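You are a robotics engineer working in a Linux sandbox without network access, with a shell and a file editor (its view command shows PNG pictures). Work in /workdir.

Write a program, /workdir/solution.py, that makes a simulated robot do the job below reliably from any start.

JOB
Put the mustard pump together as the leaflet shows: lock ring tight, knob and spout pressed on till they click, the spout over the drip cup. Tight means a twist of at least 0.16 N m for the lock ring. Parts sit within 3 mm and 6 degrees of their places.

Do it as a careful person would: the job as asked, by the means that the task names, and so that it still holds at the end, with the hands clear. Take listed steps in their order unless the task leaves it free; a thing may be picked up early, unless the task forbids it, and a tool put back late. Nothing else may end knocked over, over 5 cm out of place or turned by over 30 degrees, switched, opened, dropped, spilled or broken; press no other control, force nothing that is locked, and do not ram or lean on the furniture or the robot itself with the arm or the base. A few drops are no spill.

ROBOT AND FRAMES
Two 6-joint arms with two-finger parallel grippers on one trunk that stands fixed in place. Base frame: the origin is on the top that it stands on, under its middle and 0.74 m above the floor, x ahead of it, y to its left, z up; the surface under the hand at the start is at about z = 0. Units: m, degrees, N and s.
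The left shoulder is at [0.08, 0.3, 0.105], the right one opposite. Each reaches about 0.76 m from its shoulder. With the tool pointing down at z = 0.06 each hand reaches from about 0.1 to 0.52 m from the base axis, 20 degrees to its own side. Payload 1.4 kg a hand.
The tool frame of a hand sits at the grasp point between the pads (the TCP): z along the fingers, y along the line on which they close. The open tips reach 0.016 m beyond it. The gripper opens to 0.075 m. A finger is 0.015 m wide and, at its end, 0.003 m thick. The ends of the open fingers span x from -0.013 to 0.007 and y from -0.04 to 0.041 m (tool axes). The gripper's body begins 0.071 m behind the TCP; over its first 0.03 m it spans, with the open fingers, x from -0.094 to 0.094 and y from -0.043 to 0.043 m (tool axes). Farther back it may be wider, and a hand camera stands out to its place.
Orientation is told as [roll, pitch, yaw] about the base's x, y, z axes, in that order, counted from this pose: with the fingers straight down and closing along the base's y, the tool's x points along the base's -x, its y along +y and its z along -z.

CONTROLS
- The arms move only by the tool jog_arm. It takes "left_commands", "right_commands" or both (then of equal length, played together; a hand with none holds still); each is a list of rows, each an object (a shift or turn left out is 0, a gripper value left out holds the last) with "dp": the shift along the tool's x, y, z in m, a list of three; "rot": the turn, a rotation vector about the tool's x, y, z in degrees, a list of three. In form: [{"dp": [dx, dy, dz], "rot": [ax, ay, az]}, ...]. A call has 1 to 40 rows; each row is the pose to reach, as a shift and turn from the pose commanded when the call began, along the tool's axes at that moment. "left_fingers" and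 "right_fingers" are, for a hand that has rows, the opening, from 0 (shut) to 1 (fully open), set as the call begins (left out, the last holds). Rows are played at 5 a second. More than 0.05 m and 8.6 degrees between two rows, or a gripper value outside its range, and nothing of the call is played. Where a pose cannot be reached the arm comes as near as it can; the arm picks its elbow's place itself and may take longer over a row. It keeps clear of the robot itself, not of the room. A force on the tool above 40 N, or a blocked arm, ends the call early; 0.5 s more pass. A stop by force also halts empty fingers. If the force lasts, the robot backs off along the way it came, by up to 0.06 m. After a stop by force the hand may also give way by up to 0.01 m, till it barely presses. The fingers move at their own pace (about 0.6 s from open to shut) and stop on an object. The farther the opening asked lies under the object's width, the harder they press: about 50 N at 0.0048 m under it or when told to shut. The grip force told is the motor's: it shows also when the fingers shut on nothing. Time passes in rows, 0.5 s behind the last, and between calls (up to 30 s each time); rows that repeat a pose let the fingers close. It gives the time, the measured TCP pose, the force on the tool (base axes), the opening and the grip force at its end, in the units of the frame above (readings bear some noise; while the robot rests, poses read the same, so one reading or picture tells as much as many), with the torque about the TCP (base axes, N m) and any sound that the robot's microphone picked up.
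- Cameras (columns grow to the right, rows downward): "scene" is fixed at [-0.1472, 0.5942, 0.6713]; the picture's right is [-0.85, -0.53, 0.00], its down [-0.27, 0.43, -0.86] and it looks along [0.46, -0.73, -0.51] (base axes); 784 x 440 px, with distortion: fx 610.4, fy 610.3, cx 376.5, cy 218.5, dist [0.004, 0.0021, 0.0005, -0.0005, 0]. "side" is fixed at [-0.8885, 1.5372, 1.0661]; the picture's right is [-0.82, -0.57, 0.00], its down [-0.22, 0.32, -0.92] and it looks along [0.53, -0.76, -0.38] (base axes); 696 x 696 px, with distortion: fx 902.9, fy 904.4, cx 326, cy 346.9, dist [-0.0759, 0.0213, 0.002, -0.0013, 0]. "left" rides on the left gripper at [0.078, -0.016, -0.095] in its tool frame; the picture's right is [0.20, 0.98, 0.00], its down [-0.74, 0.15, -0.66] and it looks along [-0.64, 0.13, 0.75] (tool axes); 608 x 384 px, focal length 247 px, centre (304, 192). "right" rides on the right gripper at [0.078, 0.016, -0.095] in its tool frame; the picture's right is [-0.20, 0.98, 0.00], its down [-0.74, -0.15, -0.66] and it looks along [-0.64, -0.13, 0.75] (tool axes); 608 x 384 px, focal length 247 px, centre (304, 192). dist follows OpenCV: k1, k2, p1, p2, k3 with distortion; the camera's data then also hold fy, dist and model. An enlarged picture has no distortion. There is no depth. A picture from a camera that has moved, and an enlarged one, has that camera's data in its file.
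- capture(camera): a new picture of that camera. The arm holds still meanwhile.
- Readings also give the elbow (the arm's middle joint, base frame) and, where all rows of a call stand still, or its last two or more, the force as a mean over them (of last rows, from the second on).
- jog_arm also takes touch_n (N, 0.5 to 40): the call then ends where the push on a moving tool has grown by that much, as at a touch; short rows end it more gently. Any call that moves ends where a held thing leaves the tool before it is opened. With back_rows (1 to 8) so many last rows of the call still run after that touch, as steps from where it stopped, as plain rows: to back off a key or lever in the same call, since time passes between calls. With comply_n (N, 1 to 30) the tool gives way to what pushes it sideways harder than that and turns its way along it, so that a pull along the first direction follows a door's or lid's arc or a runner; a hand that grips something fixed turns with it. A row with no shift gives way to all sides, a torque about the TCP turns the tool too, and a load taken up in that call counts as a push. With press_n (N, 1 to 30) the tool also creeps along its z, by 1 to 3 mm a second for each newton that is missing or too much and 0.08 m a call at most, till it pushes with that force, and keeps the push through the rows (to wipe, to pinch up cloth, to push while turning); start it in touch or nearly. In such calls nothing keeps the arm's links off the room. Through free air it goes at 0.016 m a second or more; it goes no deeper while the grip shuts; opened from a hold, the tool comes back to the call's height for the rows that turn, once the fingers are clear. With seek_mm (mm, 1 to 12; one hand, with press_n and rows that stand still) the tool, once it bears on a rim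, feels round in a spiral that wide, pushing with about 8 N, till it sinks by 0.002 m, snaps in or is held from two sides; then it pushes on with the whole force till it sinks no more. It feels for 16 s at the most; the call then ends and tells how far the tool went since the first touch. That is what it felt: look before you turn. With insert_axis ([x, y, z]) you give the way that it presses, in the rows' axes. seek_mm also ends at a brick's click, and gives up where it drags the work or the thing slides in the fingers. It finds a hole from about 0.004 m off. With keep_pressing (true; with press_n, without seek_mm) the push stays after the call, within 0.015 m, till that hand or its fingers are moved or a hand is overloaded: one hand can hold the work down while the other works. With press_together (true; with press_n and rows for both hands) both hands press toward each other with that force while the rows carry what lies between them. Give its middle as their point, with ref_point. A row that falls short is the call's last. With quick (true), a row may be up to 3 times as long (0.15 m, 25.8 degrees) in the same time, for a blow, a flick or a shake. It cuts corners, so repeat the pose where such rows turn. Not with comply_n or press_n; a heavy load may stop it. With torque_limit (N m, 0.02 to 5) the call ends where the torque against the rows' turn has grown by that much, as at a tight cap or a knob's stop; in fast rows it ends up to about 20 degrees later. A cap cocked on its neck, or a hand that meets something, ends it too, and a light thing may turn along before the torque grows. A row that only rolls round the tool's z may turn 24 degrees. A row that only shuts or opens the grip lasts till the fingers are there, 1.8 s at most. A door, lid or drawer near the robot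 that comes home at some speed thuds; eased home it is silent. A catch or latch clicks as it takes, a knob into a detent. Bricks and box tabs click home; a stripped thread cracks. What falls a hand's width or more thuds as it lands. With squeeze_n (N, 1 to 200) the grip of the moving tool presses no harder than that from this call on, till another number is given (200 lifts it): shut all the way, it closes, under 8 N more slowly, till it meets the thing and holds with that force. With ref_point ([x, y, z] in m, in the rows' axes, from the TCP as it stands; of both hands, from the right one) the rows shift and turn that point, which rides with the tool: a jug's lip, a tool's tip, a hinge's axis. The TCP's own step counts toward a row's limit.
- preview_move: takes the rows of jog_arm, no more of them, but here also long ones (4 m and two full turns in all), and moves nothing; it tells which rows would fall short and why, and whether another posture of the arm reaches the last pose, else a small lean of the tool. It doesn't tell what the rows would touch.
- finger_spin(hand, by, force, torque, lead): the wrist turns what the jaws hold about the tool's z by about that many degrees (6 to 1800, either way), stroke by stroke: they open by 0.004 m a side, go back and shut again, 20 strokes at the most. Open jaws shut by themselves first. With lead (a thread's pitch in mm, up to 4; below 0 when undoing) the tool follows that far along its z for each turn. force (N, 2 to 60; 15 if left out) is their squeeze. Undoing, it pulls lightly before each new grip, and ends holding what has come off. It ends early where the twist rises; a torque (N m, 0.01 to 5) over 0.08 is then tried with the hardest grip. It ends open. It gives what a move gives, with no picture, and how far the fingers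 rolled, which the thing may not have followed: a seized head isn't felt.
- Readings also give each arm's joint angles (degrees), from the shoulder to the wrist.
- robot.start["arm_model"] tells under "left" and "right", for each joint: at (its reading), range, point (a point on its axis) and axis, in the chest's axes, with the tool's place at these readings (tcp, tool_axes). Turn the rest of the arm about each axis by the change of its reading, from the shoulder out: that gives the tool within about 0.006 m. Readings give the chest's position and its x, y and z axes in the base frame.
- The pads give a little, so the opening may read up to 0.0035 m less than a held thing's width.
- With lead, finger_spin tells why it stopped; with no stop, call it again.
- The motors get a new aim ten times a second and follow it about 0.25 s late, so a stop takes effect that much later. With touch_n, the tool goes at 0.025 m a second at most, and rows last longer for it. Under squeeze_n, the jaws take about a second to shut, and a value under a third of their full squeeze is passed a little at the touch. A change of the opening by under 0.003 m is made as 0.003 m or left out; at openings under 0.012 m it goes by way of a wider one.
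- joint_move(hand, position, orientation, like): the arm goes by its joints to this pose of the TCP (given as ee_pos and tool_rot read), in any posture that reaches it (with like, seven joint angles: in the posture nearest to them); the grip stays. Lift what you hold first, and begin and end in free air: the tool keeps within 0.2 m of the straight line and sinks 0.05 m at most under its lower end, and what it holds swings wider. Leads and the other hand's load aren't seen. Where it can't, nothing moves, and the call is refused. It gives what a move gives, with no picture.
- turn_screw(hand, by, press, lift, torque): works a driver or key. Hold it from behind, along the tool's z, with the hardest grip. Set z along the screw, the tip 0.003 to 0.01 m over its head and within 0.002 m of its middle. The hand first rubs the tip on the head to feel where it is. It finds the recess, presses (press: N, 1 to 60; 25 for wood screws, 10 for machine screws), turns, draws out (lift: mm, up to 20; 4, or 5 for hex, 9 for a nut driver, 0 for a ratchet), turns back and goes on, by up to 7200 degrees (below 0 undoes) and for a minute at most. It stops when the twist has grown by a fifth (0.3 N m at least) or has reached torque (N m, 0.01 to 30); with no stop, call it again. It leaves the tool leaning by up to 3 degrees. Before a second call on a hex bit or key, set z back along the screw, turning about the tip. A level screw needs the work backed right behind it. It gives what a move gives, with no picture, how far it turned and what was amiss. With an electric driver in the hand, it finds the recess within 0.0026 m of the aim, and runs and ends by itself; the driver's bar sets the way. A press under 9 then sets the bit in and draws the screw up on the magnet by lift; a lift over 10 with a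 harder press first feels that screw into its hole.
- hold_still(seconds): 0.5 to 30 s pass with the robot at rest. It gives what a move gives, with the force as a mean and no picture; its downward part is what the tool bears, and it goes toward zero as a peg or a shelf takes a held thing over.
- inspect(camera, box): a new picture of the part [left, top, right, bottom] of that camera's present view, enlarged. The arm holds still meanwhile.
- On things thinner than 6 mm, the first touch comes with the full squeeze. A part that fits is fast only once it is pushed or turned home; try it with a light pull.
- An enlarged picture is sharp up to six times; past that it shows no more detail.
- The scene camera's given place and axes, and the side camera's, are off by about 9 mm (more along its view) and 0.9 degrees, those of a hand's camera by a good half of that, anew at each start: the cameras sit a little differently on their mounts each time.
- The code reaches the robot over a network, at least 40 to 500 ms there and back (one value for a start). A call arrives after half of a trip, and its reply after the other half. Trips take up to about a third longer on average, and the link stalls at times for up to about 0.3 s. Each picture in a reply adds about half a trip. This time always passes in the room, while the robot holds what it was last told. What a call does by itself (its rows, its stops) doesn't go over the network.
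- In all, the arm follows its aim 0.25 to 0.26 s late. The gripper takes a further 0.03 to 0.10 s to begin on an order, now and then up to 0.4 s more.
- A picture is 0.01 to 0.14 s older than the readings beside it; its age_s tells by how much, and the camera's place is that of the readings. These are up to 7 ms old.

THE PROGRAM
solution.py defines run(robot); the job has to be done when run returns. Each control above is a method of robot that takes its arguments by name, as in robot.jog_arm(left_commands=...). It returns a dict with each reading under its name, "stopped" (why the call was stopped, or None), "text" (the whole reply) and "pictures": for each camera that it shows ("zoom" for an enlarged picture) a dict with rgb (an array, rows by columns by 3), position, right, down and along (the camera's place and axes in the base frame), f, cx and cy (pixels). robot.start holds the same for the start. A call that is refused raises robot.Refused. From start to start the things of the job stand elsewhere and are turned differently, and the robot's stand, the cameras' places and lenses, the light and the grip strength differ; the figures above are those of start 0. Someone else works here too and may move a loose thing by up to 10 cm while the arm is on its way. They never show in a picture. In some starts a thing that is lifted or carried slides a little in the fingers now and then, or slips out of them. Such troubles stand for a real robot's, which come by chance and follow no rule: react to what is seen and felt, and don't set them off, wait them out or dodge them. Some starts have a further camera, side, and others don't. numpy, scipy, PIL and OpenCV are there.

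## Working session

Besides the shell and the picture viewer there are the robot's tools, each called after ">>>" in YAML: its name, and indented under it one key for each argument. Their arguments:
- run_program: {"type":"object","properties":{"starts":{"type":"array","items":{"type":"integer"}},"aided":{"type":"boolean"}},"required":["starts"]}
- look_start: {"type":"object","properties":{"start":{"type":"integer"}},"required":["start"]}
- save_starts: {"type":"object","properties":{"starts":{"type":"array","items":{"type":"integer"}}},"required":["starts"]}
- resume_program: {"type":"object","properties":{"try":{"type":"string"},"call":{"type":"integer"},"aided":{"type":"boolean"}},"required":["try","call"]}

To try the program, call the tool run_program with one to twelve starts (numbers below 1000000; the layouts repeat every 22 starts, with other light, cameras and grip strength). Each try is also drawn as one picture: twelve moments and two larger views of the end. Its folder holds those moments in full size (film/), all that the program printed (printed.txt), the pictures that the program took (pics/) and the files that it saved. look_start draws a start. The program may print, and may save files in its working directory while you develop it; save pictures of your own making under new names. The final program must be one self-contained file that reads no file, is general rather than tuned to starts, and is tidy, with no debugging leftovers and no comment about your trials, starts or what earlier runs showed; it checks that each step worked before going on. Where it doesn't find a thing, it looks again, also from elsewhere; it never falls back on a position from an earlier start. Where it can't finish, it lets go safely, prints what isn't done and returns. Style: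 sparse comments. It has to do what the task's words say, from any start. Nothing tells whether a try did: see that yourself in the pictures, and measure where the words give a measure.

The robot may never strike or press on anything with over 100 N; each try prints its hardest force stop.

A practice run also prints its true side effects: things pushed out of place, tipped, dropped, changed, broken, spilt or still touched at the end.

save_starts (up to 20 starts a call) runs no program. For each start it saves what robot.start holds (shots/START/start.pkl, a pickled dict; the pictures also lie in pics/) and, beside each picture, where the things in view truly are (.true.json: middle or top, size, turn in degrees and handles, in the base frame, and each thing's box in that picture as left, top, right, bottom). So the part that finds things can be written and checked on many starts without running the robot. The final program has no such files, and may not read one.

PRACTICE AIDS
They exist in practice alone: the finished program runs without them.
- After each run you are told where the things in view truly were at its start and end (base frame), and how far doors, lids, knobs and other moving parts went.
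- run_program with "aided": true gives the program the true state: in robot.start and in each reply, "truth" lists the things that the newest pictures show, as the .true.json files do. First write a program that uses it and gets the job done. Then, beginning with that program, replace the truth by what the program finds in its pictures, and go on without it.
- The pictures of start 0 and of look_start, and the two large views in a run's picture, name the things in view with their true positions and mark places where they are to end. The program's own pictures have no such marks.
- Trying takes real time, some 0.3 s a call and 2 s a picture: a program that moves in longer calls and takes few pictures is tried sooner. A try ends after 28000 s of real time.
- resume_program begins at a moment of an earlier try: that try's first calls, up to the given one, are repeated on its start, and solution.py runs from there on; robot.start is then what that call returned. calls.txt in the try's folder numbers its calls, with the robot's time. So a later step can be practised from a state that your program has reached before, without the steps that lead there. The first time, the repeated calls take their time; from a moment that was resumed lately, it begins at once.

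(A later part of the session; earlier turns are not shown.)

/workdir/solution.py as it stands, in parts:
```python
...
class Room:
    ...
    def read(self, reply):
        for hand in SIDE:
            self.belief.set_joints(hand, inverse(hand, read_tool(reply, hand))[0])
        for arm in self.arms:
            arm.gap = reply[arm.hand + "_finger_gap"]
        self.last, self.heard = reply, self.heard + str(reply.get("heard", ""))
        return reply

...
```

>>> run_program:
  starts: [344,347,351,353,340,358,324,327,335,339,341,343]

```text
start 344: the program ran to its end; ended at 1053 s after 511 calls; force stops 0; side effects: none; picture: runs/073_start344/film.png
truly, at the start (base frame, m): drip cup middle [0.497, -0.378, 0.028], turned -5.0 degrees; pump lid middle [0.452, 0.085, 0.029], turned 9.0 degrees; pump barrel middle [0.147, -0.034, 0.018], turned -52.0 degrees; valve ball middle [0.29, -0.27, 0.03], turned 90.0 degrees; pump spring middle [0.39, -0.03, 0.057], turned -90.0 degrees; pump plunger middle [0.429, -0.05, 0.052], turned 38.0 degrees; lock ring middle [0.298, -0.477, 0.018], turned -34.0 degrees; pump knob middle [0.408, -0.394, 0.028], turned -115.0 degrees; pump spout middle [0.388, -0.325, 0.051], turned -90.0 degrees; red napkin middle [0.481, 0.326, 0.018], its own corners [[0.499, 0.319, 0.008], [0.533, 0.245, 0.01], [0.459, 0.211, 0.001], [0.379, 0.428, 0.001]], 33% lying open; mustard well middle [0.34, -0.155, 0.077], turned -90.0 degrees; clothes peg middle [0.26, 0.295, 0.006], turned -90.0 degrees; blue drying board middle [0.375, -0.155, 0.019], turned -90.0 degrees; blue peg tin middle [0.27, 0.39, 0.015], turned -90.0 degrees; pump leaflet middle [0.648, -0.157, 0.133], turned -90.0 degrees; green fry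 carton middle [0.37, 0.59, 0.012], turned -90.0 degrees
truly, at the end (base frame, m): drip cup middle [0.271, -0.155, 0.04], turned 45.0 degrees; pump lid middle [0.375, -0.155, 0.151], turned -91.0 degrees; pump barrel middle [0.393, -0.155, 0.112], turned 106.0 degrees; valve ball middle [0.393, -0.155, 0.061], turned 98.0 degrees; pump spring middle [0.393, -0.155, 0.104], turned -89.0 degrees; pump plunger middle [0.394, -0.155, 0.189], turned 76.0 degrees; lock ring middle [0.393, -0.155, 0.169], turned 19.0 degrees; pump knob middle [0.394, -0.155, 0.232], turned -105.0 degrees; pump spout middle [0.303, -0.154, 0.19], turned -91.0 degrees; green fry carton middle [0.37, 0.59, 0.012], turned -90.0 degrees; yellow t-shirt middle [0.341, -0.632, 0.032], its own corners (two of the hem, then the upper outer ends) [[0.345, -0.711, 0.001], [0.337, -0.639, 0.001], [0.439, -0.583, 0.001], [0.264, -0.687, 0.001]], the middle of its top edge [0.363, -0.548, 0.005], 21% lying open; pizza box lid flap middle [0.285, 0.675, 0.002], turned to 0.0 degrees (shut 90.0, open 0.0); red fry carton middle [0.21, 0.59, 0.012], turned -90.0 degrees; blue peg tin middle [0.27, 0.39, 0.015], turned -90.0 degrees; red napkin middle [0.481, 0.326, 0.018], its own corners [[0.499, 0.319, 0.008], [0.533, 0.245, 0.01], [0.459, 0.211, 0.001], [0.379, 0.428, 0.001]], 33% lying open; clothes peg middle [0.26, 0.295, 0.006], turned -90.0 degrees
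truly, parts that move: pizza box lid flap turns from 90 (shut) to 0 (open) degrees: 0 at the start, 0 to 0 on the way, 0 at the end; pizza box left lid wing turns from 90 (shut) to 0 (open) degrees: 0 at the start, 0 to 0 on the way, 0 at the end; pizza box lid turns from 90 (shut) to 0 (open) degrees: 0 at the start, 0 to 0 on the way, 0 at the end
The pump is put together.

start 347: the program ran to its end; ended at 1218 s after 568 calls; force stops 0; side effects: none; picture: runs/073_start347/film.png
truly, at the start (base frame, m): drip cup middle [0.511, -0.218, 0.028], turned -55.0 degrees; pump lid middle [0.48, 0.145, 0.026], turned 91.0 degrees; pump barrel middle [0.161, 0.091, 0.018], turned 69.0 degrees; valve ball middle [0.29, -0.27, 0.03], turned 90.0 degrees; pump spring middle [0.39, -0.03, 0.057], turned -90.0 degrees; pump plunger middle [0.565, -0.101, 0.035], turned -128.0 degrees; lock ring middle [0.323, -0.484, 0.012], turned 34.0 degrees; pump knob middle [0.483, -0.36, 0.028], turned -63.0 degrees; pump spout middle [0.41, -0.277, 0.021], turned 26.0 degrees; red napkin middle [0.481, 0.326, 0.018], its own corners [[0.499, 0.319, 0.008], [0.533, 0.245, 0.01], [0.459, 0.211, 0.001], [0.379, 0.428, 0.001]], 33% lying open; mustard well middle [0.34, -0.155, 0.077], turned -90.0 degrees; clothes peg middle [0.26, 0.295, 0.006], turned -90.0 degrees; blue drying board middle [0.375, -0.155, 0.019], turned -90.0 degrees; blue peg tin middle [0.27, 0.39, 0.015], turned -90.0 degrees; pump leaflet middle [0.664, -0.188, 0.133], turned -89.0 degrees; green fry carton middle [0.37, 0.59, 0.012], turned -90.0 degrees
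truly, at the end (base frame, m): drip cup middle [0.269, -0.155, 0.04], turned -165.0 degrees; pump lid middle [0.375, -0.155, 0.151], turned -90.0 degrees; pump barrel middle [0.393, -0.155, 0.112], turned -14.0 degrees; valve ball middle [0.393, -0.155, 0.061], turned 125.0 degrees; pump spring middle [0.392, -0.155, 0.104], turned -82.0 degrees; pump plunger middle [0.394, -0.155, 0.189], turned -116.0 degrees; lock ring middle [0.393, -0.155, 0.169], turned 91.0 degrees; pump knob middle [0.394, -0.155, 0.232], turned -33.0 degrees; pump spout middle [0.303, -0.155, 0.19], turned -91.0 degrees; yellow t-shirt middle [0.341, -0.632, 0.032], its own corners (two of the hem, then the upper outer ends) [[0.345, -0.711, 0.001], [0.337, -0.639, 0.001], [0.439, -0.583, 0.001], [0.264, -0.687, 0.001]], the middle of its top edge [0.363, -0.548, 0.005], 21% lying open; green fry carton middle [0.37, 0.59, 0.012], turned -90.0 degrees; pizza box lid flap middle [0.285, 0.675, 0.002], turned to 0.0 degrees (shut 90.0, open 0.0); red fry carton middle [0.21, 0.59, 0.012], turned -90.0 degrees; blue peg tin middle [0.27, 0.39, 0.015], turned -90.0 degrees; pizza box lid middle [0.285, 0.788, 0.002], turned to 0.0 degrees (shut 90.0, open 0.0); red napkin middle [0.481, 0.326, 0.018], its own corners [[0.499, 0.319, 0.008], [0.533, 0.245, 0.01], [0.459, 0.211, 0.001], [0.379, 0.428, 0.001]], 33% lying open
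truly, parts that move: pizza box lid flap turns from 90 (shut) to 0 (open) degrees: 0 at the start, 0 to 0 on the way, 0 at the end; pizza box left lid wing turns from 90 (shut) to 0 (open) degrees: 0 at the start, 0 to 0 on the way, 0 at the end; pizza box lid turns from 90 (shut) to 0 (open) degrees: 0 at the start, 0 to 0 on the way, 0 at the end
The pump is put together.

start 351: the program ran to its end; ended at 1231 s after 508 calls; force stops 0; side effects: none; picture: runs/073_start351/film.png
truly, at the start (base frame, m): drip cup middle [0.371, -0.423, 0.028], turned 11.0 degrees; pump lid middle [0.45, 0.042, 0.029], turned 57.0 degrees; pump barrel middle [0.138, -0.069, 0.018], turned 90.0 degrees; valve ball middle [0.29, -0.32, 0.03], turned 90.0 degrees; pump spring middle [0.39, -0.08, 0.057], turned -90.0 degrees; pump plunger middle [0.511, -0.124, 0.052], turned -75.0 degrees; lock ring middle [0.272, -0.517, 0.02], turned -33.0 degrees; pump knob middle [0.356, -0.497, 0.028], turned 94.0 degrees; pump spout middle [0.411, -0.326, 0.021], turned -107.0 degrees; red napkin middle [0.481, 0.276, 0.018], its own corners [[0.499, 0.269, 0.008], [0.533, 0.195, 0.01], [0.459, 0.161, 0.001], [0.379, 0.378, 0.001]], 33% lying open; blue peg tin middle [0.27, 0.34, 0.015], turned -90.0 degrees; clothes peg middle [0.26, 0.245, 0.006], turned -90.0 degrees; mustard well middle [0.34, -0.205, 0.077], turned -90.0 degrees; blue drying board middle [0.375, -0.205, 0.019], turned -90.0 degrees; green fry carton middle [0.37, 0.54, 0.012], turned -90.0 degrees; yellow t-shirt middle [0.341, -0.682, 0.032], its own corners (two of the hem, then the upper outer ends) [[0.345, -0.761, 0.001], [0.337, -0.689, 0.001], [0.439, -0.633, 0.001], [0.264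, -0.737, 0.001]], the middle of its top edge [0.363, -0.598, 0.005], 21% lying open
truly, at the end (base frame, m): drip cup middle [0.271, -0.205, 0.04], turned 30.0 degrees; pump lid middle [0.375, -0.205, 0.151], turned -90.0 degrees; pump barrel middle [0.392, -0.205, 0.112], turned 55.0 degrees; valve ball middle [0.392, -0.205, 0.061], turned 160.0 degrees; pump spring middle [0.392, -0.206, 0.104], turned -82.0 degrees; pump plunger middle [0.393, -0.205, 0.189], turned -56.0 degrees; lock ring middle [0.393, -0.205, 0.169], turned 14.0 degrees; pump knob middle [0.393, -0.205, 0.233], turned 143.0 degrees; pump spout middle [0.302, -0.205, 0.19], turned -91.0 degrees; yellow t-shirt middle [0.341, -0.682, 0.032], its own corners (two of the hem, then the upper outer ends) [[0.345, -0.761, 0.001], [0.337, -0.689, 0.001], [0.439, -0.633, 0.001], [0.264, -0.737, 0.001]], the middle of its top edge [0.363, -0.598, 0.005], 21% lying open; red fry carton middle [0.21, 0.54, 0.012], turned -90.0 degrees; blue peg tin middle [0.27, 0.34, 0.015], turned -90.0 degrees; red napkin middle [0.481, 0.276, 0.018], its own corners [[0.499, 0.269, 0.008], [0.533, 0.195, 0.01], [0.459, 0.161, 0.001], [0.379, 0.378, 0.001]], 33% lying open; mustard well middle [0.34, -0.205, 0.077], turned -90.0 degrees; clothes peg middle [0.26, 0.245, 0.006], turned -90.0 degrees; blue drying board middle [0.375, -0.205, 0.019], turned -90.0 degrees
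truly, parts that move: pizza box lid flap turns from 90 (shut) to 0 (open) degrees: 0 at the start, 0 to 0 on the way, 0 at the end; pizza box lid turns from 90 (shut) to 0 (open) degrees: 0 at the start, 0 to 0 on the way, 0 at the end; pizza box right lid wing turns from 90 (shut) to 0 (open) degrees: 0 at the start, 0 to 0 on the way, 0 at the end; pizza box left lid wing turns from 90 (shut) to 0 (open) degrees: 0 at the start, 0 to 0 on the way, 0 at the end
The pump is put together.

start 353: the program ran to its end; ended at 1148 s after 533 calls; force stops 0; side effects: none; picture: runs/073_start353/film.png
truly, at the start (base frame, m): drip cup middle [0.436, -0.462, 0.028], turned 138.0 degrees; pump lid middle [0.344, 0.044, 0.029], turned 159.0 degrees; pump barrel middle [0.147, -0.104, 0.018], turned -83.0 degrees; valve ball middle [0.29, -0.32, 0.03], turned 90.0 degrees; pump spring middle [0.39, -0.08, 0.057], turned -90.0 degrees; pump plunger middle [0.487, -0.221, 0.052], turned -120.0 degrees; lock ring middle [0.308, -0.537, 0.012], turned -2.0 degrees; pump knob middle [0.349, -0.461, 0.028], turned 81.0 degrees; pump spout middle [0.348, -0.4, 0.021], turned -76.0 degrees; red napkin middle [0.481, 0.276, 0.018], its own corners [[0.499, 0.269, 0.008], [0.533, 0.195, 0.01], [0.459, 0.161, 0.001], [0.379, 0.378, 0.001]], 33% lying open; blue peg tin middle [0.27, 0.34, 0.015], turned -90.0 degrees; clothes peg middle [0.26, 0.245, 0.006], turned -90.0 degrees; mustard well middle [0.34, -0.206, 0.077], turned -90.0 degrees; blue drying board middle [0.375, -0.205, 0.019], turned -90.0 degrees; green fry carton middle [0.37, 0.54, 0.012], turned -90.0 degrees; red fry carton middle [0.21, 0.54, 0.012], turned -90.0 degrees
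truly, at the end (base frame, m): drip cup middle [0.271, -0.205, 0.04], turned 163.0 degrees; pump lid middle [0.375, -0.205, 0.151], turned -90.0 degrees; pump barrel middle [0.394, -0.205, 0.112], turned 90.0 degrees; pump spring middle [0.395, -0.205, 0.104], turned -85.0 degrees; pump plunger middle [0.394, -0.205, 0.189], turned -126.0 degrees; lock ring middle [0.393, -0.205, 0.169], turned 31.0 degrees; pump knob middle [0.394, -0.205, 0.233], turned 129.0 degrees; pump spout middle [0.303, -0.205, 0.19], turned -90.0 degrees; yellow t-shirt middle [0.341, -0.682, 0.032], its own corners (two of the hem, then the upper outer ends) [[0.345, -0.761, 0.001], [0.337, -0.689, 0.001], [0.439, -0.633, 0.001], [0.264, -0.737, 0.001]], the middle of its top edge [0.363, -0.598, 0.005], 21% lying open; green fry carton middle [0.37, 0.54, 0.012], turned -90.0 degrees; pizza box lid flap middle [0.285, 0.625, 0.002], turned to 0.0 degrees (shut 90.0, open 0.0); pizza box left lid wing middle [0.393, 0.735, 0.002], turned to 0.0 degrees (shut 90.0, open 0.0); red fry carton middle [0.21, 0.54, 0.012], turned -90.0 degrees; pizza box lid middle [0.285, 0.738, 0.002], turned to 0.0 degrees (shut 90.0, open 0.0); pizza box right lid wing middle [0.177, 0.735, 0.002], turned to 0.0 degrees (shut 90.0, open 0.0); pizza box left back ear middle [0.403, 0.857, 0.002], turned to 0.0 degrees (shut 90.0, open 0.0)
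truly, parts that move: pizza box lid flap turns from 90 (shut) to 0 (open) degrees: 0 at the start, 0 to 0 on the way, 0 at the end; pizza box left lid wing turns from 90 (shut) to 0 (open) degrees: 0 at the start, 0 to 0 on the way, 0 at the end; pizza box lid turns from 90 (shut) to 0 (open) degrees: 0 at the start, 0 to 0 on the way, 0 at the end; pizza box right lid wing turns from 90 (shut) to 0 (open) degrees: 0 at the start, 0 to 0 on the way, 0 at the end; pizza box left back ear turns from 90 (shut) to 0 (open) degrees: 0 at the start, 0 to 0 on the way, 0 at the end
Trying the knob again: the knob is not where it was
The pump is put together.

start 340: the program ran to its end; ended at 1191 s after 570 calls; force stops 0; side effects: none; picture: runs/073_start340/film.png
truly, at the start (base frame, m): drip cup middle [0.403, -0.399, 0.028], turned -108.0 degrees; pump lid middle [0.38, 0.051, 0.029], turned -85.0 degrees; pump barrel middle [0.088, -0.065, 0.018], turned -84.0 degrees; valve ball middle [0.24, -0.32, 0.03], turned 90.0 degrees; pump spring middle [0.34, -0.08, 0.057], turned -90.0 degrees; pump plunger middle [0.459, -0.566, 0.01], turned -6.0 degrees; lock ring middle [0.268, -0.514, 0.021], turned 149.0 degrees; pump knob middle [0.467, -0.334, 0.028], turned 104.0 degrees; pump spout middle [0.333, -0.325, 0.021], turned 103.0 degrees; red napkin middle [0.431, 0.276, 0.018], its own corners [[0.449, 0.269, 0.008], [0.483, 0.195, 0.01], [0.409, 0.161, 0.001], [0.329, 0.378, 0.001]], 33% lying open; mustard well middle [0.29, -0.205, 0.077], turned -90.0 degrees; blue drying board middle [0.325, -0.205, 0.019], turned -90.0 degrees; blue peg tin middle [0.22, 0.34, 0.015], turned -90.0 degrees; pump leaflet middle [0.61, -0.205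, 0.133], turned -90.0 degrees; clothes peg middle [0.21, 0.245, 0.006], turned -90.0 degrees; green fry carton middle [0.32, 0.54, 0.012], turned -90.0 degrees
truly, at the end (base frame, m): drip cup middle [0.22, -0.205, 0.04], turned 106.0 degrees; pump lid middle [0.325, -0.205, 0.151], turned -91.0 degrees; pump barrel middle [0.342, -0.204, 0.112], turned 65.0 degrees; valve ball middle [0.342, -0.205, 0.061], turned 72.0 degrees; pump spring middle [0.341, -0.205, 0.104], turned -81.0 degrees; lock ring middle [0.343, -0.205, 0.169], turned -156.0 degrees; pump knob middle [0.343, -0.205, 0.233], turned 123.0 degrees; pump spout middle [0.252, -0.204, 0.19], turned -91.0 degrees; green fry carton middle [0.32, 0.54, 0.012], turned -90.0 degrees; yellow t-shirt middle [0.291, -0.682, 0.032], its own corners (two of the hem, then the upper outer ends) [[0.295, -0.761, 0.001], [0.287, -0.689, 0.001], [0.389, -0.633, 0.001], [0.214, -0.737, 0.001]], the middle of its top edge [0.313, -0.598, 0.005], 21% lying open; pizza box left lid wing middle [0.343, 0.735, 0.002], turned to 0.0 degrees (shut 90.0, open 0.0); pizza box lid flap middle [0.235, 0.625, 0.002], turned to 0.0 degrees (shut 90.0, open 0.0); pizza box lid middle [0.235, 0.738, 0.002], turned to 0.0 degrees (shut 90.0, open 0.0); red fry carton middle [0.16, 0.54, 0.012], turned -90.0 degrees; blue peg tin middle [0.22, 0.34, 0.015], turned -90.0 degrees; red napkin middle [0.431, 0.276, 0.018], its own corners [[0.449, 0.269, 0.008], [0.483, 0.195, 0.01], [0.409, 0.161, 0.001], [0.329, 0.378, 0.001]], 33% lying open
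truly, parts that move: pizza box left lid wing turns from 90 (shut) to 0 (open) degrees: 0 at the start, 0 to 0 on the way, 0 at the end; pizza box lid flap turns from 90 (shut) to 0 (open) degrees: 0 at the start, 0 to 0 on the way, 0 at the end; pizza box lid turns from 90 (shut) to 0 (open) degrees: 0 at the start, 0 to 0 on the way, 0 at the end; pizza box left back ear turns from 90 (shut) to 0 (open) degrees: 0 at the start, 0 to 0 on the way, 0 at the end
Trying the lid again: the lid is not where it was
The pump is put together.

start 358: the program ran to its end; ended at 1038 s after 469 calls; force stops 0; side effects: none; picture: runs/073_start358/film.png
truly, at the start (base frame, m): drip cup middle [0.461, -0.355, 0.028], turned -54.0 degrees; pump lid middle [0.483, 0.078, 0.029], turned 177.0 degrees; pump barrel middle [0.192, -0.028, 0.064], turned -69.0 degrees; valve ball middle [0.29, -0.27, 0.03], turned 90.0 degrees; pump spring middle [0.39, -0.03, 0.057], turned -90.0 degrees; pump plunger middle [0.561, -0.026, 0.034], turned -49.0 degrees; lock ring middle [0.268, -0.441, 0.024], turned -177.0 degrees; pump knob middle [0.523, -0.278, 0.028], turned 2.0 degrees; pump spout middle [0.491, -0.442, 0.019], turned -56.0 degrees; red napkin middle [0.481, 0.326, 0.018], its own corners [[0.499, 0.319, 0.008], [0.533, 0.245, 0.01], [0.459, 0.211, 0.001], [0.379, 0.428, 0.001]], 33% lying open; mustard well middle [0.34, -0.155, 0.077], turned -90.0 degrees; clothes peg middle [0.26, 0.295, 0.006], turned -90.0 degrees; blue drying board middle [0.375, -0.155, 0.019], turned -90.0 degrees; blue peg tin middle [0.27, 0.39, 0.015], turned -90.0 degrees; pump leaflet middle [0.661, -0.159, 0.133], turned -89.0 degrees; green fry carton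 middle [0.37, 0.59, 0.012], turned -90.0 degrees
truly, at the end (base frame, m): drip cup middle [0.271, -0.154, 0.04], turned -52.0 degrees; pump lid middle [0.375, -0.155, 0.151], turned -91.0 degrees; pump barrel middle [0.392, -0.155, 0.112], turned -119.0 degrees; pump spring middle [0.393, -0.154, 0.104], turned -83.0 degrees; pump plunger middle [0.393, -0.155, 0.189], turned -26.0 degrees; lock ring middle [0.393, -0.155, 0.169], turned -148.0 degrees; pump knob middle [0.393, -0.155, 0.232], turned 14.0 degrees; pump spout middle [0.302, -0.154, 0.19], turned -91.0 degrees; green fry carton middle [0.37, 0.59, 0.012], turned -90.0 degrees; yellow t-shirt middle [0.341, -0.632, 0.032], its own corners (two of the hem, then the upper outer ends) [[0.345, -0.711, 0.001], [0.337, -0.639, 0.001], [0.439, -0.583, 0.001], [0.264, -0.687, 0.001]], the middle of its top edge [0.363, -0.548, 0.005], 21% lying open; pizza box lid flap middle [0.285, 0.675, 0.002], turned to 0.0 degrees (shut 90.0, open 0.0); red fry carton middle [0.21, 0.59, 0.012], turned -90.0 degrees; pizza box left lid wing middle [0.393, 0.785, 0.002], turned to 0.0 degrees (shut 90.0, open 0.0); blue peg tin middle [0.27, 0.39, 0.015], turned -90.0 degrees; pizza box lid middle [0.285, 0.788, 0.002], turned to 0.0 degrees (shut 90.0, open 0.0); red napkin middle [0.481, 0.326, 0.018], its own corners [[0.499, 0.319, 0.008], [0.533, 0.245, 0.01], [0.459, 0.211, 0.001], [0.379, 0.428, 0.001]], 33% lying open
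truly, parts that move: pizza box lid flap turns from 90 (shut) to 0 (open) degrees: 0 at the start, 0 to 0 on the way, 0 at the end; pizza box left lid wing turns from 90 (shut) to 0 (open) degrees: 0 at the start, 0 to 0 on the way, 0 at the end; pizza box lid turns from 90 (shut) to 0 (open) degrees: 0 at the start, 0 to 0 on the way, 0 at the end
Trying the lid again: the lid is not where it was
The pump is put together.

start 324: the program ran to its end; ended at 964 s after 454 calls; force stops 0; side effects: none; picture: runs/073_start324/film.png
truly, at the start (base frame, m): drip cup middle [0.436, -0.447, 0.028], turned -142.0 degrees; pump lid middle [0.437, 0.055, 0.029], turned -90.0 degrees; pump barrel middle [0.26, 0.051, 0.076], turned 116.0 degrees; valve ball middle [0.29, -0.27, 0.03], turned 90.0 degrees; pump spring middle [0.39, -0.03, 0.057], turned -90.0 degrees; pump plunger middle [0.483, -0.193, 0.052], turned 67.0 degrees; lock ring middle [0.214, -0.344, 0.02], turned 101.0 degrees; pump knob middle [0.449, -0.325, 0.028], turned 104.0 degrees; pump spout middle [0.357, -0.337, 0.021], turned -28.0 degrees; red napkin middle [0.481, 0.326, 0.018], its own corners [[0.499, 0.319, 0.008], [0.533, 0.245, 0.01], [0.459, 0.211, 0.001], [0.379, 0.428, 0.001]], 33% lying open; mustard well middle [0.34, -0.155, 0.077], turned -90.0 degrees; clothes peg middle [0.26, 0.295, 0.006], turned -90.0 degrees; blue drying board middle [0.375, -0.155, 0.019], turned -90.0 degrees; blue peg tin middle [0.27, 0.39, 0.015], turned -90.0 degrees; pump leaflet middle [0.656, -0.151, 0.133], turned -90.0 degrees; green fry carton middle [0.37, 0.59, 0.012], turned -90.0 degrees
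truly, at the end (base frame, m): drip cup middle [0.27, -0.156, 0.04], turned -45.0 degrees; pump lid middle [0.376, -0.155, 0.151], turned -90.0 degrees; pump barrel middle [0.394, -0.154, 0.112], turned 85.0 degrees; valve ball middle [0.394, -0.154, 0.061], turned 139.0 degrees; pump spring middle [0.395, -0.155, 0.104], turned -71.0 degrees; pump plunger middle [0.394, -0.154, 0.189], turned 54.0 degrees; lock ring middle [0.394, -0.155, 0.169], turned -5.0 degrees; pump knob middle [0.394, -0.154, 0.233], turned 142.0 degrees; pump spout middle [0.303, -0.154, 0.19], turned -90.0 degrees; yellow t-shirt middle [0.341, -0.632, 0.032], its own corners (two of the hem, then the upper outer ends) [[0.345, -0.711, 0.001], [0.337, -0.639, 0.001], [0.439, -0.583, 0.001], [0.264, -0.687, 0.001]], the middle of its top edge [0.363, -0.548, 0.005], 21% lying open; blue peg tin middle [0.27, 0.39, 0.015], turned -90.0 degrees; red napkin middle [0.481, 0.326, 0.018], its own corners [[0.499, 0.319, 0.008], [0.533, 0.245, 0.01], [0.459, 0.211, 0.001], [0.379, 0.428, 0.001]], 33% lying open; clothes peg middle [0.26, 0.295, 0.006], turned -90.0 degrees
truly, parts that move: pizza box lid flap turns from 90 (shut) to 0 (open) degrees: 0 at the start, 0 to 0 on the way, 0 at the end; pizza box left lid wing turns from 90 (shut) to 0 (open) degrees: 0 at the start, 0 to 0 on the way, 0 at the end
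The pump is put together.

start 327: the program ran to its end; ended at 1139 s after 471 calls; force stops 0; side effects: none; picture: runs/073_start327/film.png
truly, at the start (base frame, m): drip cup middle [0.509, -0.401, 0.028], turned -115.0 degrees; pump lid middle [0.38, 0.026, 0.029], turned 59.0 degrees; pump barrel middle [0.235, -0.078, 0.076], turned 140.0 degrees; valve ball middle [0.29, -0.32, 0.03], turned 90.0 degrees; pump spring middle [0.39, -0.08, 0.057], turned -90.0 degrees; pump plunger middle [0.524, -0.17, 0.052], turned -106.0 degrees; lock ring middle [0.216, -0.334, 0.021], turned 101.0 degrees; pump knob middle [0.326, -0.495, 0.028], turned -46.0 degrees; pump spout middle [0.487, -0.12, 0.021], turned -142.0 degrees; red napkin middle [0.481, 0.276, 0.018], its own corners [[0.499, 0.269, 0.008], [0.533, 0.195, 0.01], [0.459, 0.161, 0.001], [0.379, 0.378, 0.001]], 33% lying open; blue peg tin middle [0.27, 0.34, 0.015], turned -90.0 degrees; clothes peg middle [0.26, 0.245, 0.006], turned -90.0 degrees; mustard well middle [0.34, -0.206, 0.077], turned -89.0 degrees; blue drying board middle [0.375, -0.205, 0.019], turned -90.0 degrees; green fry carton middle [0.37, 0.54, 0.012], turned -90.0 degrees; yellow t-shirt middle [0.341, -0.682, 0.032], its own corners (two of the hem, then the upper outer ends) [[0.345, -0.761, 0.001], [0.337, -0.689, 0.001], [0.439, -0.633, 0.001], [0.264, -0.737, 0.001]], the middle of its top edge [0.363, -0.598, 0.005], 21% lying open
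truly, at the end (base frame, m): drip cup middle [0.271, -0.206, 0.04], turned -95.0 degrees; pump lid middle [0.376, -0.206, 0.151], turned -90.0 degrees; pump barrel middle [0.394, -0.205, 0.112], turned 100.0 degrees; valve ball middle [0.394, -0.206, 0.061], turned 162.0 degrees; pump spring middle [0.394, -0.205, 0.104], turned -92.0 degrees; pump plunger middle [0.394, -0.205, 0.189], turned -77.0 degrees; lock ring middle [0.394, -0.206, 0.169], turned -14.0 degrees; pump knob middle [0.394, -0.205, 0.233], turned 4.0 degrees; pump spout middle [0.304, -0.206, 0.19], turned -90.0 degrees; yellow t-shirt middle [0.341, -0.682, 0.032], its own corners (two of the hem, then the upper outer ends) [[0.345, -0.761, 0.001], [0.337, -0.689, 0.001], [0.439, -0.633, 0.001], [0.264, -0.737, 0.001]], the middle of its top edge [0.363, -0.598, 0.005], 21% lying open; blue peg tin middle [0.27, 0.34, 0.015], turned -90.0 degrees; red napkin middle [0.481, 0.276, 0.018], its own corners [[0.499, 0.269, 0.008], [0.533, 0.195, 0.01], [0.459, 0.161, 0.001], [0.379, 0.378, 0.001]], 33% lying open; mustard well middle [0.34, -0.206, 0.077], turned -89.0 degrees; clothes peg middle [0.26, 0.245, 0.006], turned -90.0 degrees; blue drying board middle [0.375, -0.205, 0.019], turned -90.0 degrees
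truly, parts that move: pizza box lid flap turns from 90 (shut) to 0 (open) degrees: 0 at the start, 0 to 0 on the way, 0 at the end; pizza box lid turns from 90 (shut) to 0 (open) degrees: 0 at the start, 0 to 0 on the way, 0 at the end; pizza box right lid wing turns from 90 (shut) to 0 (open) degrees: 0 at the start, 0 to 0 on the way, 0 at the end; pizza box left lid wing turns from 90 (shut) to 0 (open) degrees: 0 at the start, 0 to 0 on the way, 0 at the end
The pump is put together.

start 335: the program ran to its end; ended at 1165 s after 513 calls; force stops 0; side effects: none; picture: runs/073_start335/film.png
truly, at the start (base frame, m): drip cup middle [0.327, -0.351, 0.028], turned 124.0 degrees; pump lid middle [0.396, 0.05, 0.029], turned -80.0 degrees; pump barrel middle [0.248, -0.008, 0.076], turned -7.0 degrees; valve ball middle [0.24, -0.32, 0.03], turned 90.0 degrees; pump spring middle [0.34, -0.08, 0.057], turned -90.0 degrees; pump plunger middle [0.46, -0.495, 0.052], turned 12.0 degrees; lock ring middle [0.226, -0.461, 0.024], turned 42.0 degrees; pump knob middle [0.331, -0.49, 0.028], turned 76.0 degrees; pump spout middle [0.475, -0.346, 0.019], turned 0.0 degrees; red napkin middle [0.431, 0.276, 0.018], its own corners [[0.449, 0.269, 0.008], [0.483, 0.195, 0.01], [0.409, 0.161, 0.001], [0.329, 0.378, 0.001]], 33% lying open; blue peg tin middle [0.22, 0.34, 0.015], turned -90.0 degrees; clothes peg middle [0.21, 0.245, 0.006], turned -90.0 degrees; yellow t-shirt middle [0.291, -0.682, 0.032], its own corners (two of the hem, then the upper outer ends) [[0.295, -0.761, 0.001], [0.287, -0.689, 0.001], [0.389, -0.633, 0.001], [0.214, -0.737, 0.001]], the middle of its top edge [0.313, -0.598, 0.005], 21% lying open; green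 fry carton middle [0.32, 0.54, 0.012], turned -90.0 degrees; red fry carton middle [0.16, 0.54, 0.012], turned -90.0 degrees; mustard well middle [0.29, -0.205, 0.077], turned -90.0 degrees
truly, at the end (base frame, m): drip cup middle [0.221, -0.205, 0.04], turned -78.0 degrees; pump lid middle [0.326, -0.206, 0.151], turned -90.0 degrees; pump barrel middle [0.344, -0.205, 0.112], turned -61.0 degrees; valve ball middle [0.344, -0.205, 0.061], turned -76.0 degrees; pump spring middle [0.344, -0.206, 0.104], turned -85.0 degrees; pump plunger middle [0.344, -0.205, 0.189], turned 52.0 degrees; lock ring middle [0.344, -0.206, 0.169], turned 96.0 degrees; pump knob middle [0.344, -0.205, 0.233], turned 134.0 degrees; pump spout middle [0.253, -0.204, 0.19], turned -92.0 degrees; green fry carton middle [0.32, 0.54, 0.012], turned -90.0 degrees; yellow t-shirt middle [0.291, -0.682, 0.032], its own corners (two of the hem, then the upper outer ends) [[0.295, -0.761, 0.001], [0.287, -0.689, 0.001], [0.389, -0.633, 0.001], [0.214, -0.737, 0.001]], the middle of its top edge [0.313, -0.598, 0.005], 21% lying open; pizza box left lid wing middle [0.343, 0.735, 0.002], turned to 0.0 degrees (shut 90.0, open 0.0); pizza box lid flap middle [0.235, 0.625, 0.002], turned to 0.0 degrees (shut 90.0, open 0.0); pizza box lid middle [0.235, 0.738, 0.002], turned to 0.0 degrees (shut 90.0, open 0.0); red fry carton middle [0.16, 0.54, 0.012], turned -90.0 degrees; pizza box left back ear middle [0.353, 0.857, 0.002], turned to 0.0 degrees (shut 90.0, open 0.0)
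truly, parts that move: pizza box left lid wing turns from 90 (shut) to 0 (open) degrees: 0 at the start, 0 to 0 on the way, 0 at the end; pizza box lid flap turns from 90 (shut) to 0 (open) degrees: 0 at the start, 0 to 0 on the way, 0 at the end; pizza box lid turns from 90 (shut) to 0 (open) degrees: 0 at the start, 0 to 0 on the way, 0 at the end; pizza box left back ear turns from 90 (shut) to 0 (open) degrees: 0 at the start, 0 to 0 on the way, 0 at the end
The pump is put together.

start 339: the program ran to its end; ended at 1103 s after 476 calls; force stops 0; side effects: none; picture: runs/073_start339/film.png
truly, at the start (base frame, m): drip cup middle [0.472, -0.321, 0.028], turned 80.0 degrees; pump lid middle [0.343, 0.032, 0.029], turned 89.0 degrees; pump barrel middle [0.288, -0.095, 0.076], turned -46.0 degrees; valve ball middle [0.24, -0.32, 0.03], turned 90.0 degrees; pump spring middle [0.34, -0.08, 0.057], turned -90.0 degrees; pump plunger middle [0.449, -0.259, 0.052], turned -85.0 degrees; lock ring middle [0.25, -0.53, 0.018], turned 111.0 degrees; pump knob middle [0.279, -0.438, 0.028], turned -59.0 degrees; pump spout middle [0.434, -0.511, 0.016], turned -81.0 degrees; red napkin middle [0.431, 0.276, 0.018], its own corners [[0.449, 0.269, 0.008], [0.483, 0.195, 0.01], [0.409, 0.161, 0.001], [0.329, 0.378, 0.001]], 33% lying open; mustard well middle [0.29, -0.205, 0.077], turned -90.0 degrees; blue drying board middle [0.325, -0.205, 0.019], turned -90.0 degrees; blue peg tin middle [0.22, 0.34, 0.015], turned -90.0 degrees; clothes peg middle [0.21, 0.245, 0.006], turned -90.0 degrees; pump leaflet middle [0.615, -0.197, 0.133], turned -90.0 degrees; green fry carton middle [0.32, 0.54, 0.012], turned -90.0 degrees
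truly, at the end (base frame, m): drip cup middle [0.219, -0.205, 0.04], turned -33.0 degrees; pump lid middle [0.325, -0.205, 0.151], turned -90.0 degrees; pump barrel middle [0.342, -0.204, 0.112], turned -74.0 degrees; valve ball middle [0.343, -0.204, 0.061], turned -138.0 degrees; pump spring middle [0.343, -0.203, 0.104], turned -75.0 degrees; pump plunger middle [0.343, -0.204, 0.189], turned -147.0 degrees; lock ring middle [0.343, -0.205, 0.169], turned -176.0 degrees; pump knob middle [0.343, -0.204, 0.232], turned 14.0 degrees; pump spout middle [0.252, -0.205, 0.19], turned -90.0 degrees; yellow t-shirt middle [0.291, -0.682, 0.032], its own corners (two of the hem, then the upper outer ends) [[0.295, -0.761, 0.001], [0.287, -0.689, 0.001], [0.389, -0.633, 0.001], [0.214, -0.737, 0.001]], the middle of its top edge [0.313, -0.598, 0.005], 21% lying open; green fry carton middle [0.32, 0.54, 0.012], turned -90.0 degrees; pizza box left lid wing middle [0.343, 0.735, 0.002], turned to 0.0 degrees (shut 90.0, open 0.0); pizza box lid flap middle [0.235, 0.625, 0.002], turned to 0.0 degrees (shut 90.0, open 0.0); pizza box lid middle [0.235, 0.738, 0.002], turned to 0.0 degrees (shut 90.0, open 0.0); red fry carton middle [0.16, 0.54, 0.012], turned -90.0 degrees; box leaflet middle [0.569, 0.89, 0.133], turned -90.0 degrees
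truly, parts that move: pizza box left lid wing turns from 90 (shut) to 0 (open) degrees: 0 at the start, 0 to 0 on the way, 0 at the end; pizza box lid flap turns from 90 (shut) to 0 (open) degrees: 0 at the start, 0 to 0 on the way, 0 at the end; pizza box lid turns from 90 (shut) to 0 (open) degrees: 0 at the start, 0 to 0 on the way, 0 at the end
The pump is put together.

start 341: the program ran to its end; ended at 1123 s after 485 calls; force stops 0; side effects: none; picture: runs/073_start341/film.png
truly, at the start (base frame, m): drip cup middle [0.369, -0.346, 0.028], turned -22.0 degrees; pump lid middle [0.458, 0.055, 0.029], turned -99.0 degrees; pump barrel middle [0.297, -0.036, 0.076], turned -107.0 degrees; valve ball middle [0.29, -0.32, 0.03], turned 90.0 degrees; pump spring middle [0.39, -0.08, 0.057], turned -90.0 degrees; pump plunger middle [0.503, -0.055, 0.052], turned -145.0 degrees; lock ring middle [0.217, -0.352, 0.021], turned -81.0 degrees; pump knob middle [0.503, -0.364, 0.028], turned -71.0 degrees; pump spout middle [0.528, -0.179, 0.016], turned 11.0 degrees; red napkin middle [0.481, 0.276, 0.018], its own corners [[0.499, 0.269, 0.008], [0.533, 0.195, 0.01], [0.459, 0.161, 0.001], [0.379, 0.378, 0.001]], 33% lying open; blue peg tin middle [0.27, 0.34, 0.015], turned -90.0 degrees; clothes peg middle [0.26, 0.245, 0.006], turned -90.0 degrees; mustard well middle [0.34, -0.206, 0.077], turned -90.0 degrees; blue drying board middle [0.375, -0.205, 0.019], turned -90.0 degrees; green fry carton middle [0.37, 0.54, 0.012], turned -90.0 degrees; yellow t-shirt middle [0.341, -0.682, 0.032], its own corners (two of the hem, then the upper outer ends) [[0.345, -0.761, 0.001], [0.337, -0.689, 0.001], [0.439, -0.633, 0.001],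 [0.264, -0.737, 0.001]], the middle of its top edge [0.363, -0.598, 0.005], 21% lying open
truly, at the end (base frame, m): drip cup middle [0.271, -0.206, 0.04], turned -11.0 degrees; pump lid middle [0.376, -0.205, 0.151], turned -90.0 degrees; pump barrel middle [0.394, -0.205, 0.112], turned -136.0 degrees; valve ball middle [0.394, -0.205, 0.061], turned 74.0 degrees; pump spring middle [0.394, -0.205, 0.104], turned -67.0 degrees; pump plunger middle [0.394, -0.205, 0.189], turned -142.0 degrees; lock ring middle [0.394, -0.205, 0.169], turned 163.0 degrees; pump knob middle [0.394, -0.205, 0.233], turned -41.0 degrees; pump spout middle [0.303, -0.205, 0.19], turned -90.0 degrees; green fry carton middle [0.37, 0.54, 0.012], turned -90.0 degrees; yellow t-shirt middle [0.341, -0.682, 0.032], its own corners (two of the hem, then the upper outer ends) [[0.345, -0.761, 0.001], [0.337, -0.689, 0.001], [0.439, -0.633, 0.001], [0.264, -0.737, 0.001]], the middle of its top edge [0.363, -0.598, 0.005], 21% lying open; blue peg tin middle [0.27, 0.34, 0.015], turned -90.0 degrees; red napkin middle [0.481, 0.276, 0.018], its own corners [[0.499, 0.269, 0.008], [0.533, 0.195, 0.01], [0.459, 0.161, 0.001], [0.379, 0.378, 0.001]], 33% lying open; mustard well middle [0.34, -0.205, 0.077], turned -90.0 degrees; clothes peg middle [0.26, 0.245, 0.006], turned -90.0 degrees; blue drying board middle [0.375, -0.205, 0.019], turned -90.0 degrees
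truly, parts that move: pizza box lid flap turns from 90 (shut) to 0 (open) degrees: 0 at the start, 0 to 0 on the way, 0 at the end; pizza box left lid wing turns from 90 (shut) to 0 (open) degrees: 0 at the start, 0 to 0 on the way, 0 at the end; pizza box lid turns from 90 (shut) to 0 (open) degrees: 0 at the start, 0 to 0 on the way, 0 at the end
The pump is put together.

start 343: the program ran to its end; ended at 1047 s after 511 calls; force stops 0; side effects: none; picture: runs/073_start343/film.png
truly, at the start (base frame, m): drip cup middle [0.446, -0.484, 0.028], turned -54.0 degrees; pump lid middle [0.383, 0.036, 0.029], turned -2.0 degrees; pump barrel middle [0.242, -0.005, 0.076], turned -34.0 degrees; valve ball middle [0.29, -0.32, 0.03], turned 90.0 degrees; pump spring middle [0.39, -0.08, 0.057], turned -90.0 degrees; pump plunger middle [0.371, -0.395, 0.052], turned 107.0 degrees; lock ring middle [0.204, -0.377, 0.018], turned -34.0 degrees; pump knob middle [0.44, -0.399, 0.028], turned -118.0 degrees; pump spout middle [0.523, -0.448, 0.02], turned 0.0 degrees; red napkin middle [0.481, 0.276, 0.018], its own corners [[0.499, 0.269, 0.008], [0.533, 0.195, 0.01], [0.459, 0.161, 0.001], [0.379, 0.378, 0.001]], 33% lying open; blue peg tin middle [0.27, 0.34, 0.015], turned -90.0 degrees; clothes peg middle [0.26, 0.245, 0.006], turned -90.0 degrees; yellow t-shirt middle [0.341, -0.682, 0.032], its own corners (two of the hem, then the upper outer ends) [[0.345, -0.761, 0.001], [0.337, -0.689, 0.001], [0.439, -0.633, 0.001], [0.264, -0.737, 0.001]], the middle of its top edge [0.363, -0.598, 0.005], 21% lying open; green fry carton middle [0.37, 0.54, 0.012], turned -90.0 degrees; red fry carton middle [0.21, 0.54, 0.012], turned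 -90.0 degrees; pizza box lid flap middle [0.285, 0.625, 0.002], turned to 0.0 degrees (shut 90.0, open 0.0)
truly, at the end (base frame, m): drip cup middle [0.271, -0.206, 0.04], turned -24.0 degrees; pump lid middle [0.375, -0.205, 0.151], turned -90.0 degrees; pump barrel middle [0.393, -0.205, 0.112], turned -66.0 degrees; valve ball middle [0.393, -0.205, 0.061], turned 34.0 degrees; pump spring middle [0.393, -0.204, 0.104], turned -94.0 degrees; pump plunger middle [0.394, -0.205, 0.189], turned 154.0 degrees; lock ring middle [0.393, -0.206, 0.169], turned 171.0 degrees; pump knob middle [0.394, -0.205, 0.232], turned -79.0 degrees; pump spout middle [0.303, -0.205, 0.19], turned -90.0 degrees; green fry carton middle [0.37, 0.54, 0.012], turned -90.0 degrees; yellow t-shirt middle [0.341, -0.682, 0.032], its own corners (two of the hem, then the upper outer ends) [[0.345, -0.761, 0.001], [0.337, -0.689, 0.001], [0.439, -0.633, 0.001], [0.264, -0.737, 0.001]], the middle of its top edge [0.363, -0.598, 0.005], 21% lying open; pizza box lid flap middle [0.285, 0.625, 0.002], turned to 0.0 degrees (shut 90.0, open 0.0); red fry carton middle [0.21, 0.54, 0.012], turned -90.0 degrees; pizza box lid middle [0.285, 0.738, 0.002], turned to 0.0 degrees (shut 90.0, open 0.0); blue peg tin middle [0.27, 0.34, 0.015], turned -90.0 degrees; pizza box right lid wing middle [0.177, 0.735, 0.002], turned to 0.0 degrees (shut 90.0, open 0.0)
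truly, parts that move: pizza box lid flap turns from 90 (shut) to 0 (open) degrees: 0 at the start, 0 to 0 on the way, 0 at the end; pizza box lid turns from 90 (shut) to 0 (open) degrees: 0 at the start, 0 to 0 on the way, 0 at the end; pizza box right lid wing turns from 90 (shut) to 0 (open) degrees: 0 at the start, 0 to 0 on the way, 0 at the end; pizza box left lid wing turns from 90 (shut) to 0 (open) degrees: 0 at the start, 0 to 0 on the way, 0 at the end
Trying the spout again: the grip missed the spout
The pump is put together.
```

```bash
cd /workdir && cmp solution.py tmp/cand_073.py && echo same && wc -l solution.py && ls runs | grep '^073' && python3 -c "import ast;ast.parse(open('solution.py').read());print('ok')" && grep -nE "open\(|pickle|imread|np\.load|truth" solution.py | head
```

```text
same
2376 solution.py
073_start324
073_start327
073_start335
073_start339
073_start340
073_start341
073_start343
073_start344
073_start347
073_start351
073_start353
073_start358
ok
```

```bash
cd /workdir && for d in runs/073_*; do echo "== $d"; tail -n 6 $d/printed.txt; done
```

```text
== runs/073_start324
The pump is put together.
== runs/073_start327
The pump is put together.
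== runs/073_start335
The pump is put together.
== runs/073_start339
The pump is put together.
== runs/073_start340
Trying the lid again: the lid is not where it was
The pump is put together.
== runs/073_start341
The pump is put together.
== runs/073_start343
Trying the spout again: the grip missed the spout
The pump is put together.
== runs/073_start344
The pump is put together.
== runs/073_start347
The pump is put together.
== runs/073_start351
The pump is put together.
== runs/073_start353
Trying the knob again: the knob is not where it was
The pump is put together.
== runs/073_start358
Trying the lid again: the lid is not where it was
The pump is put together.
```

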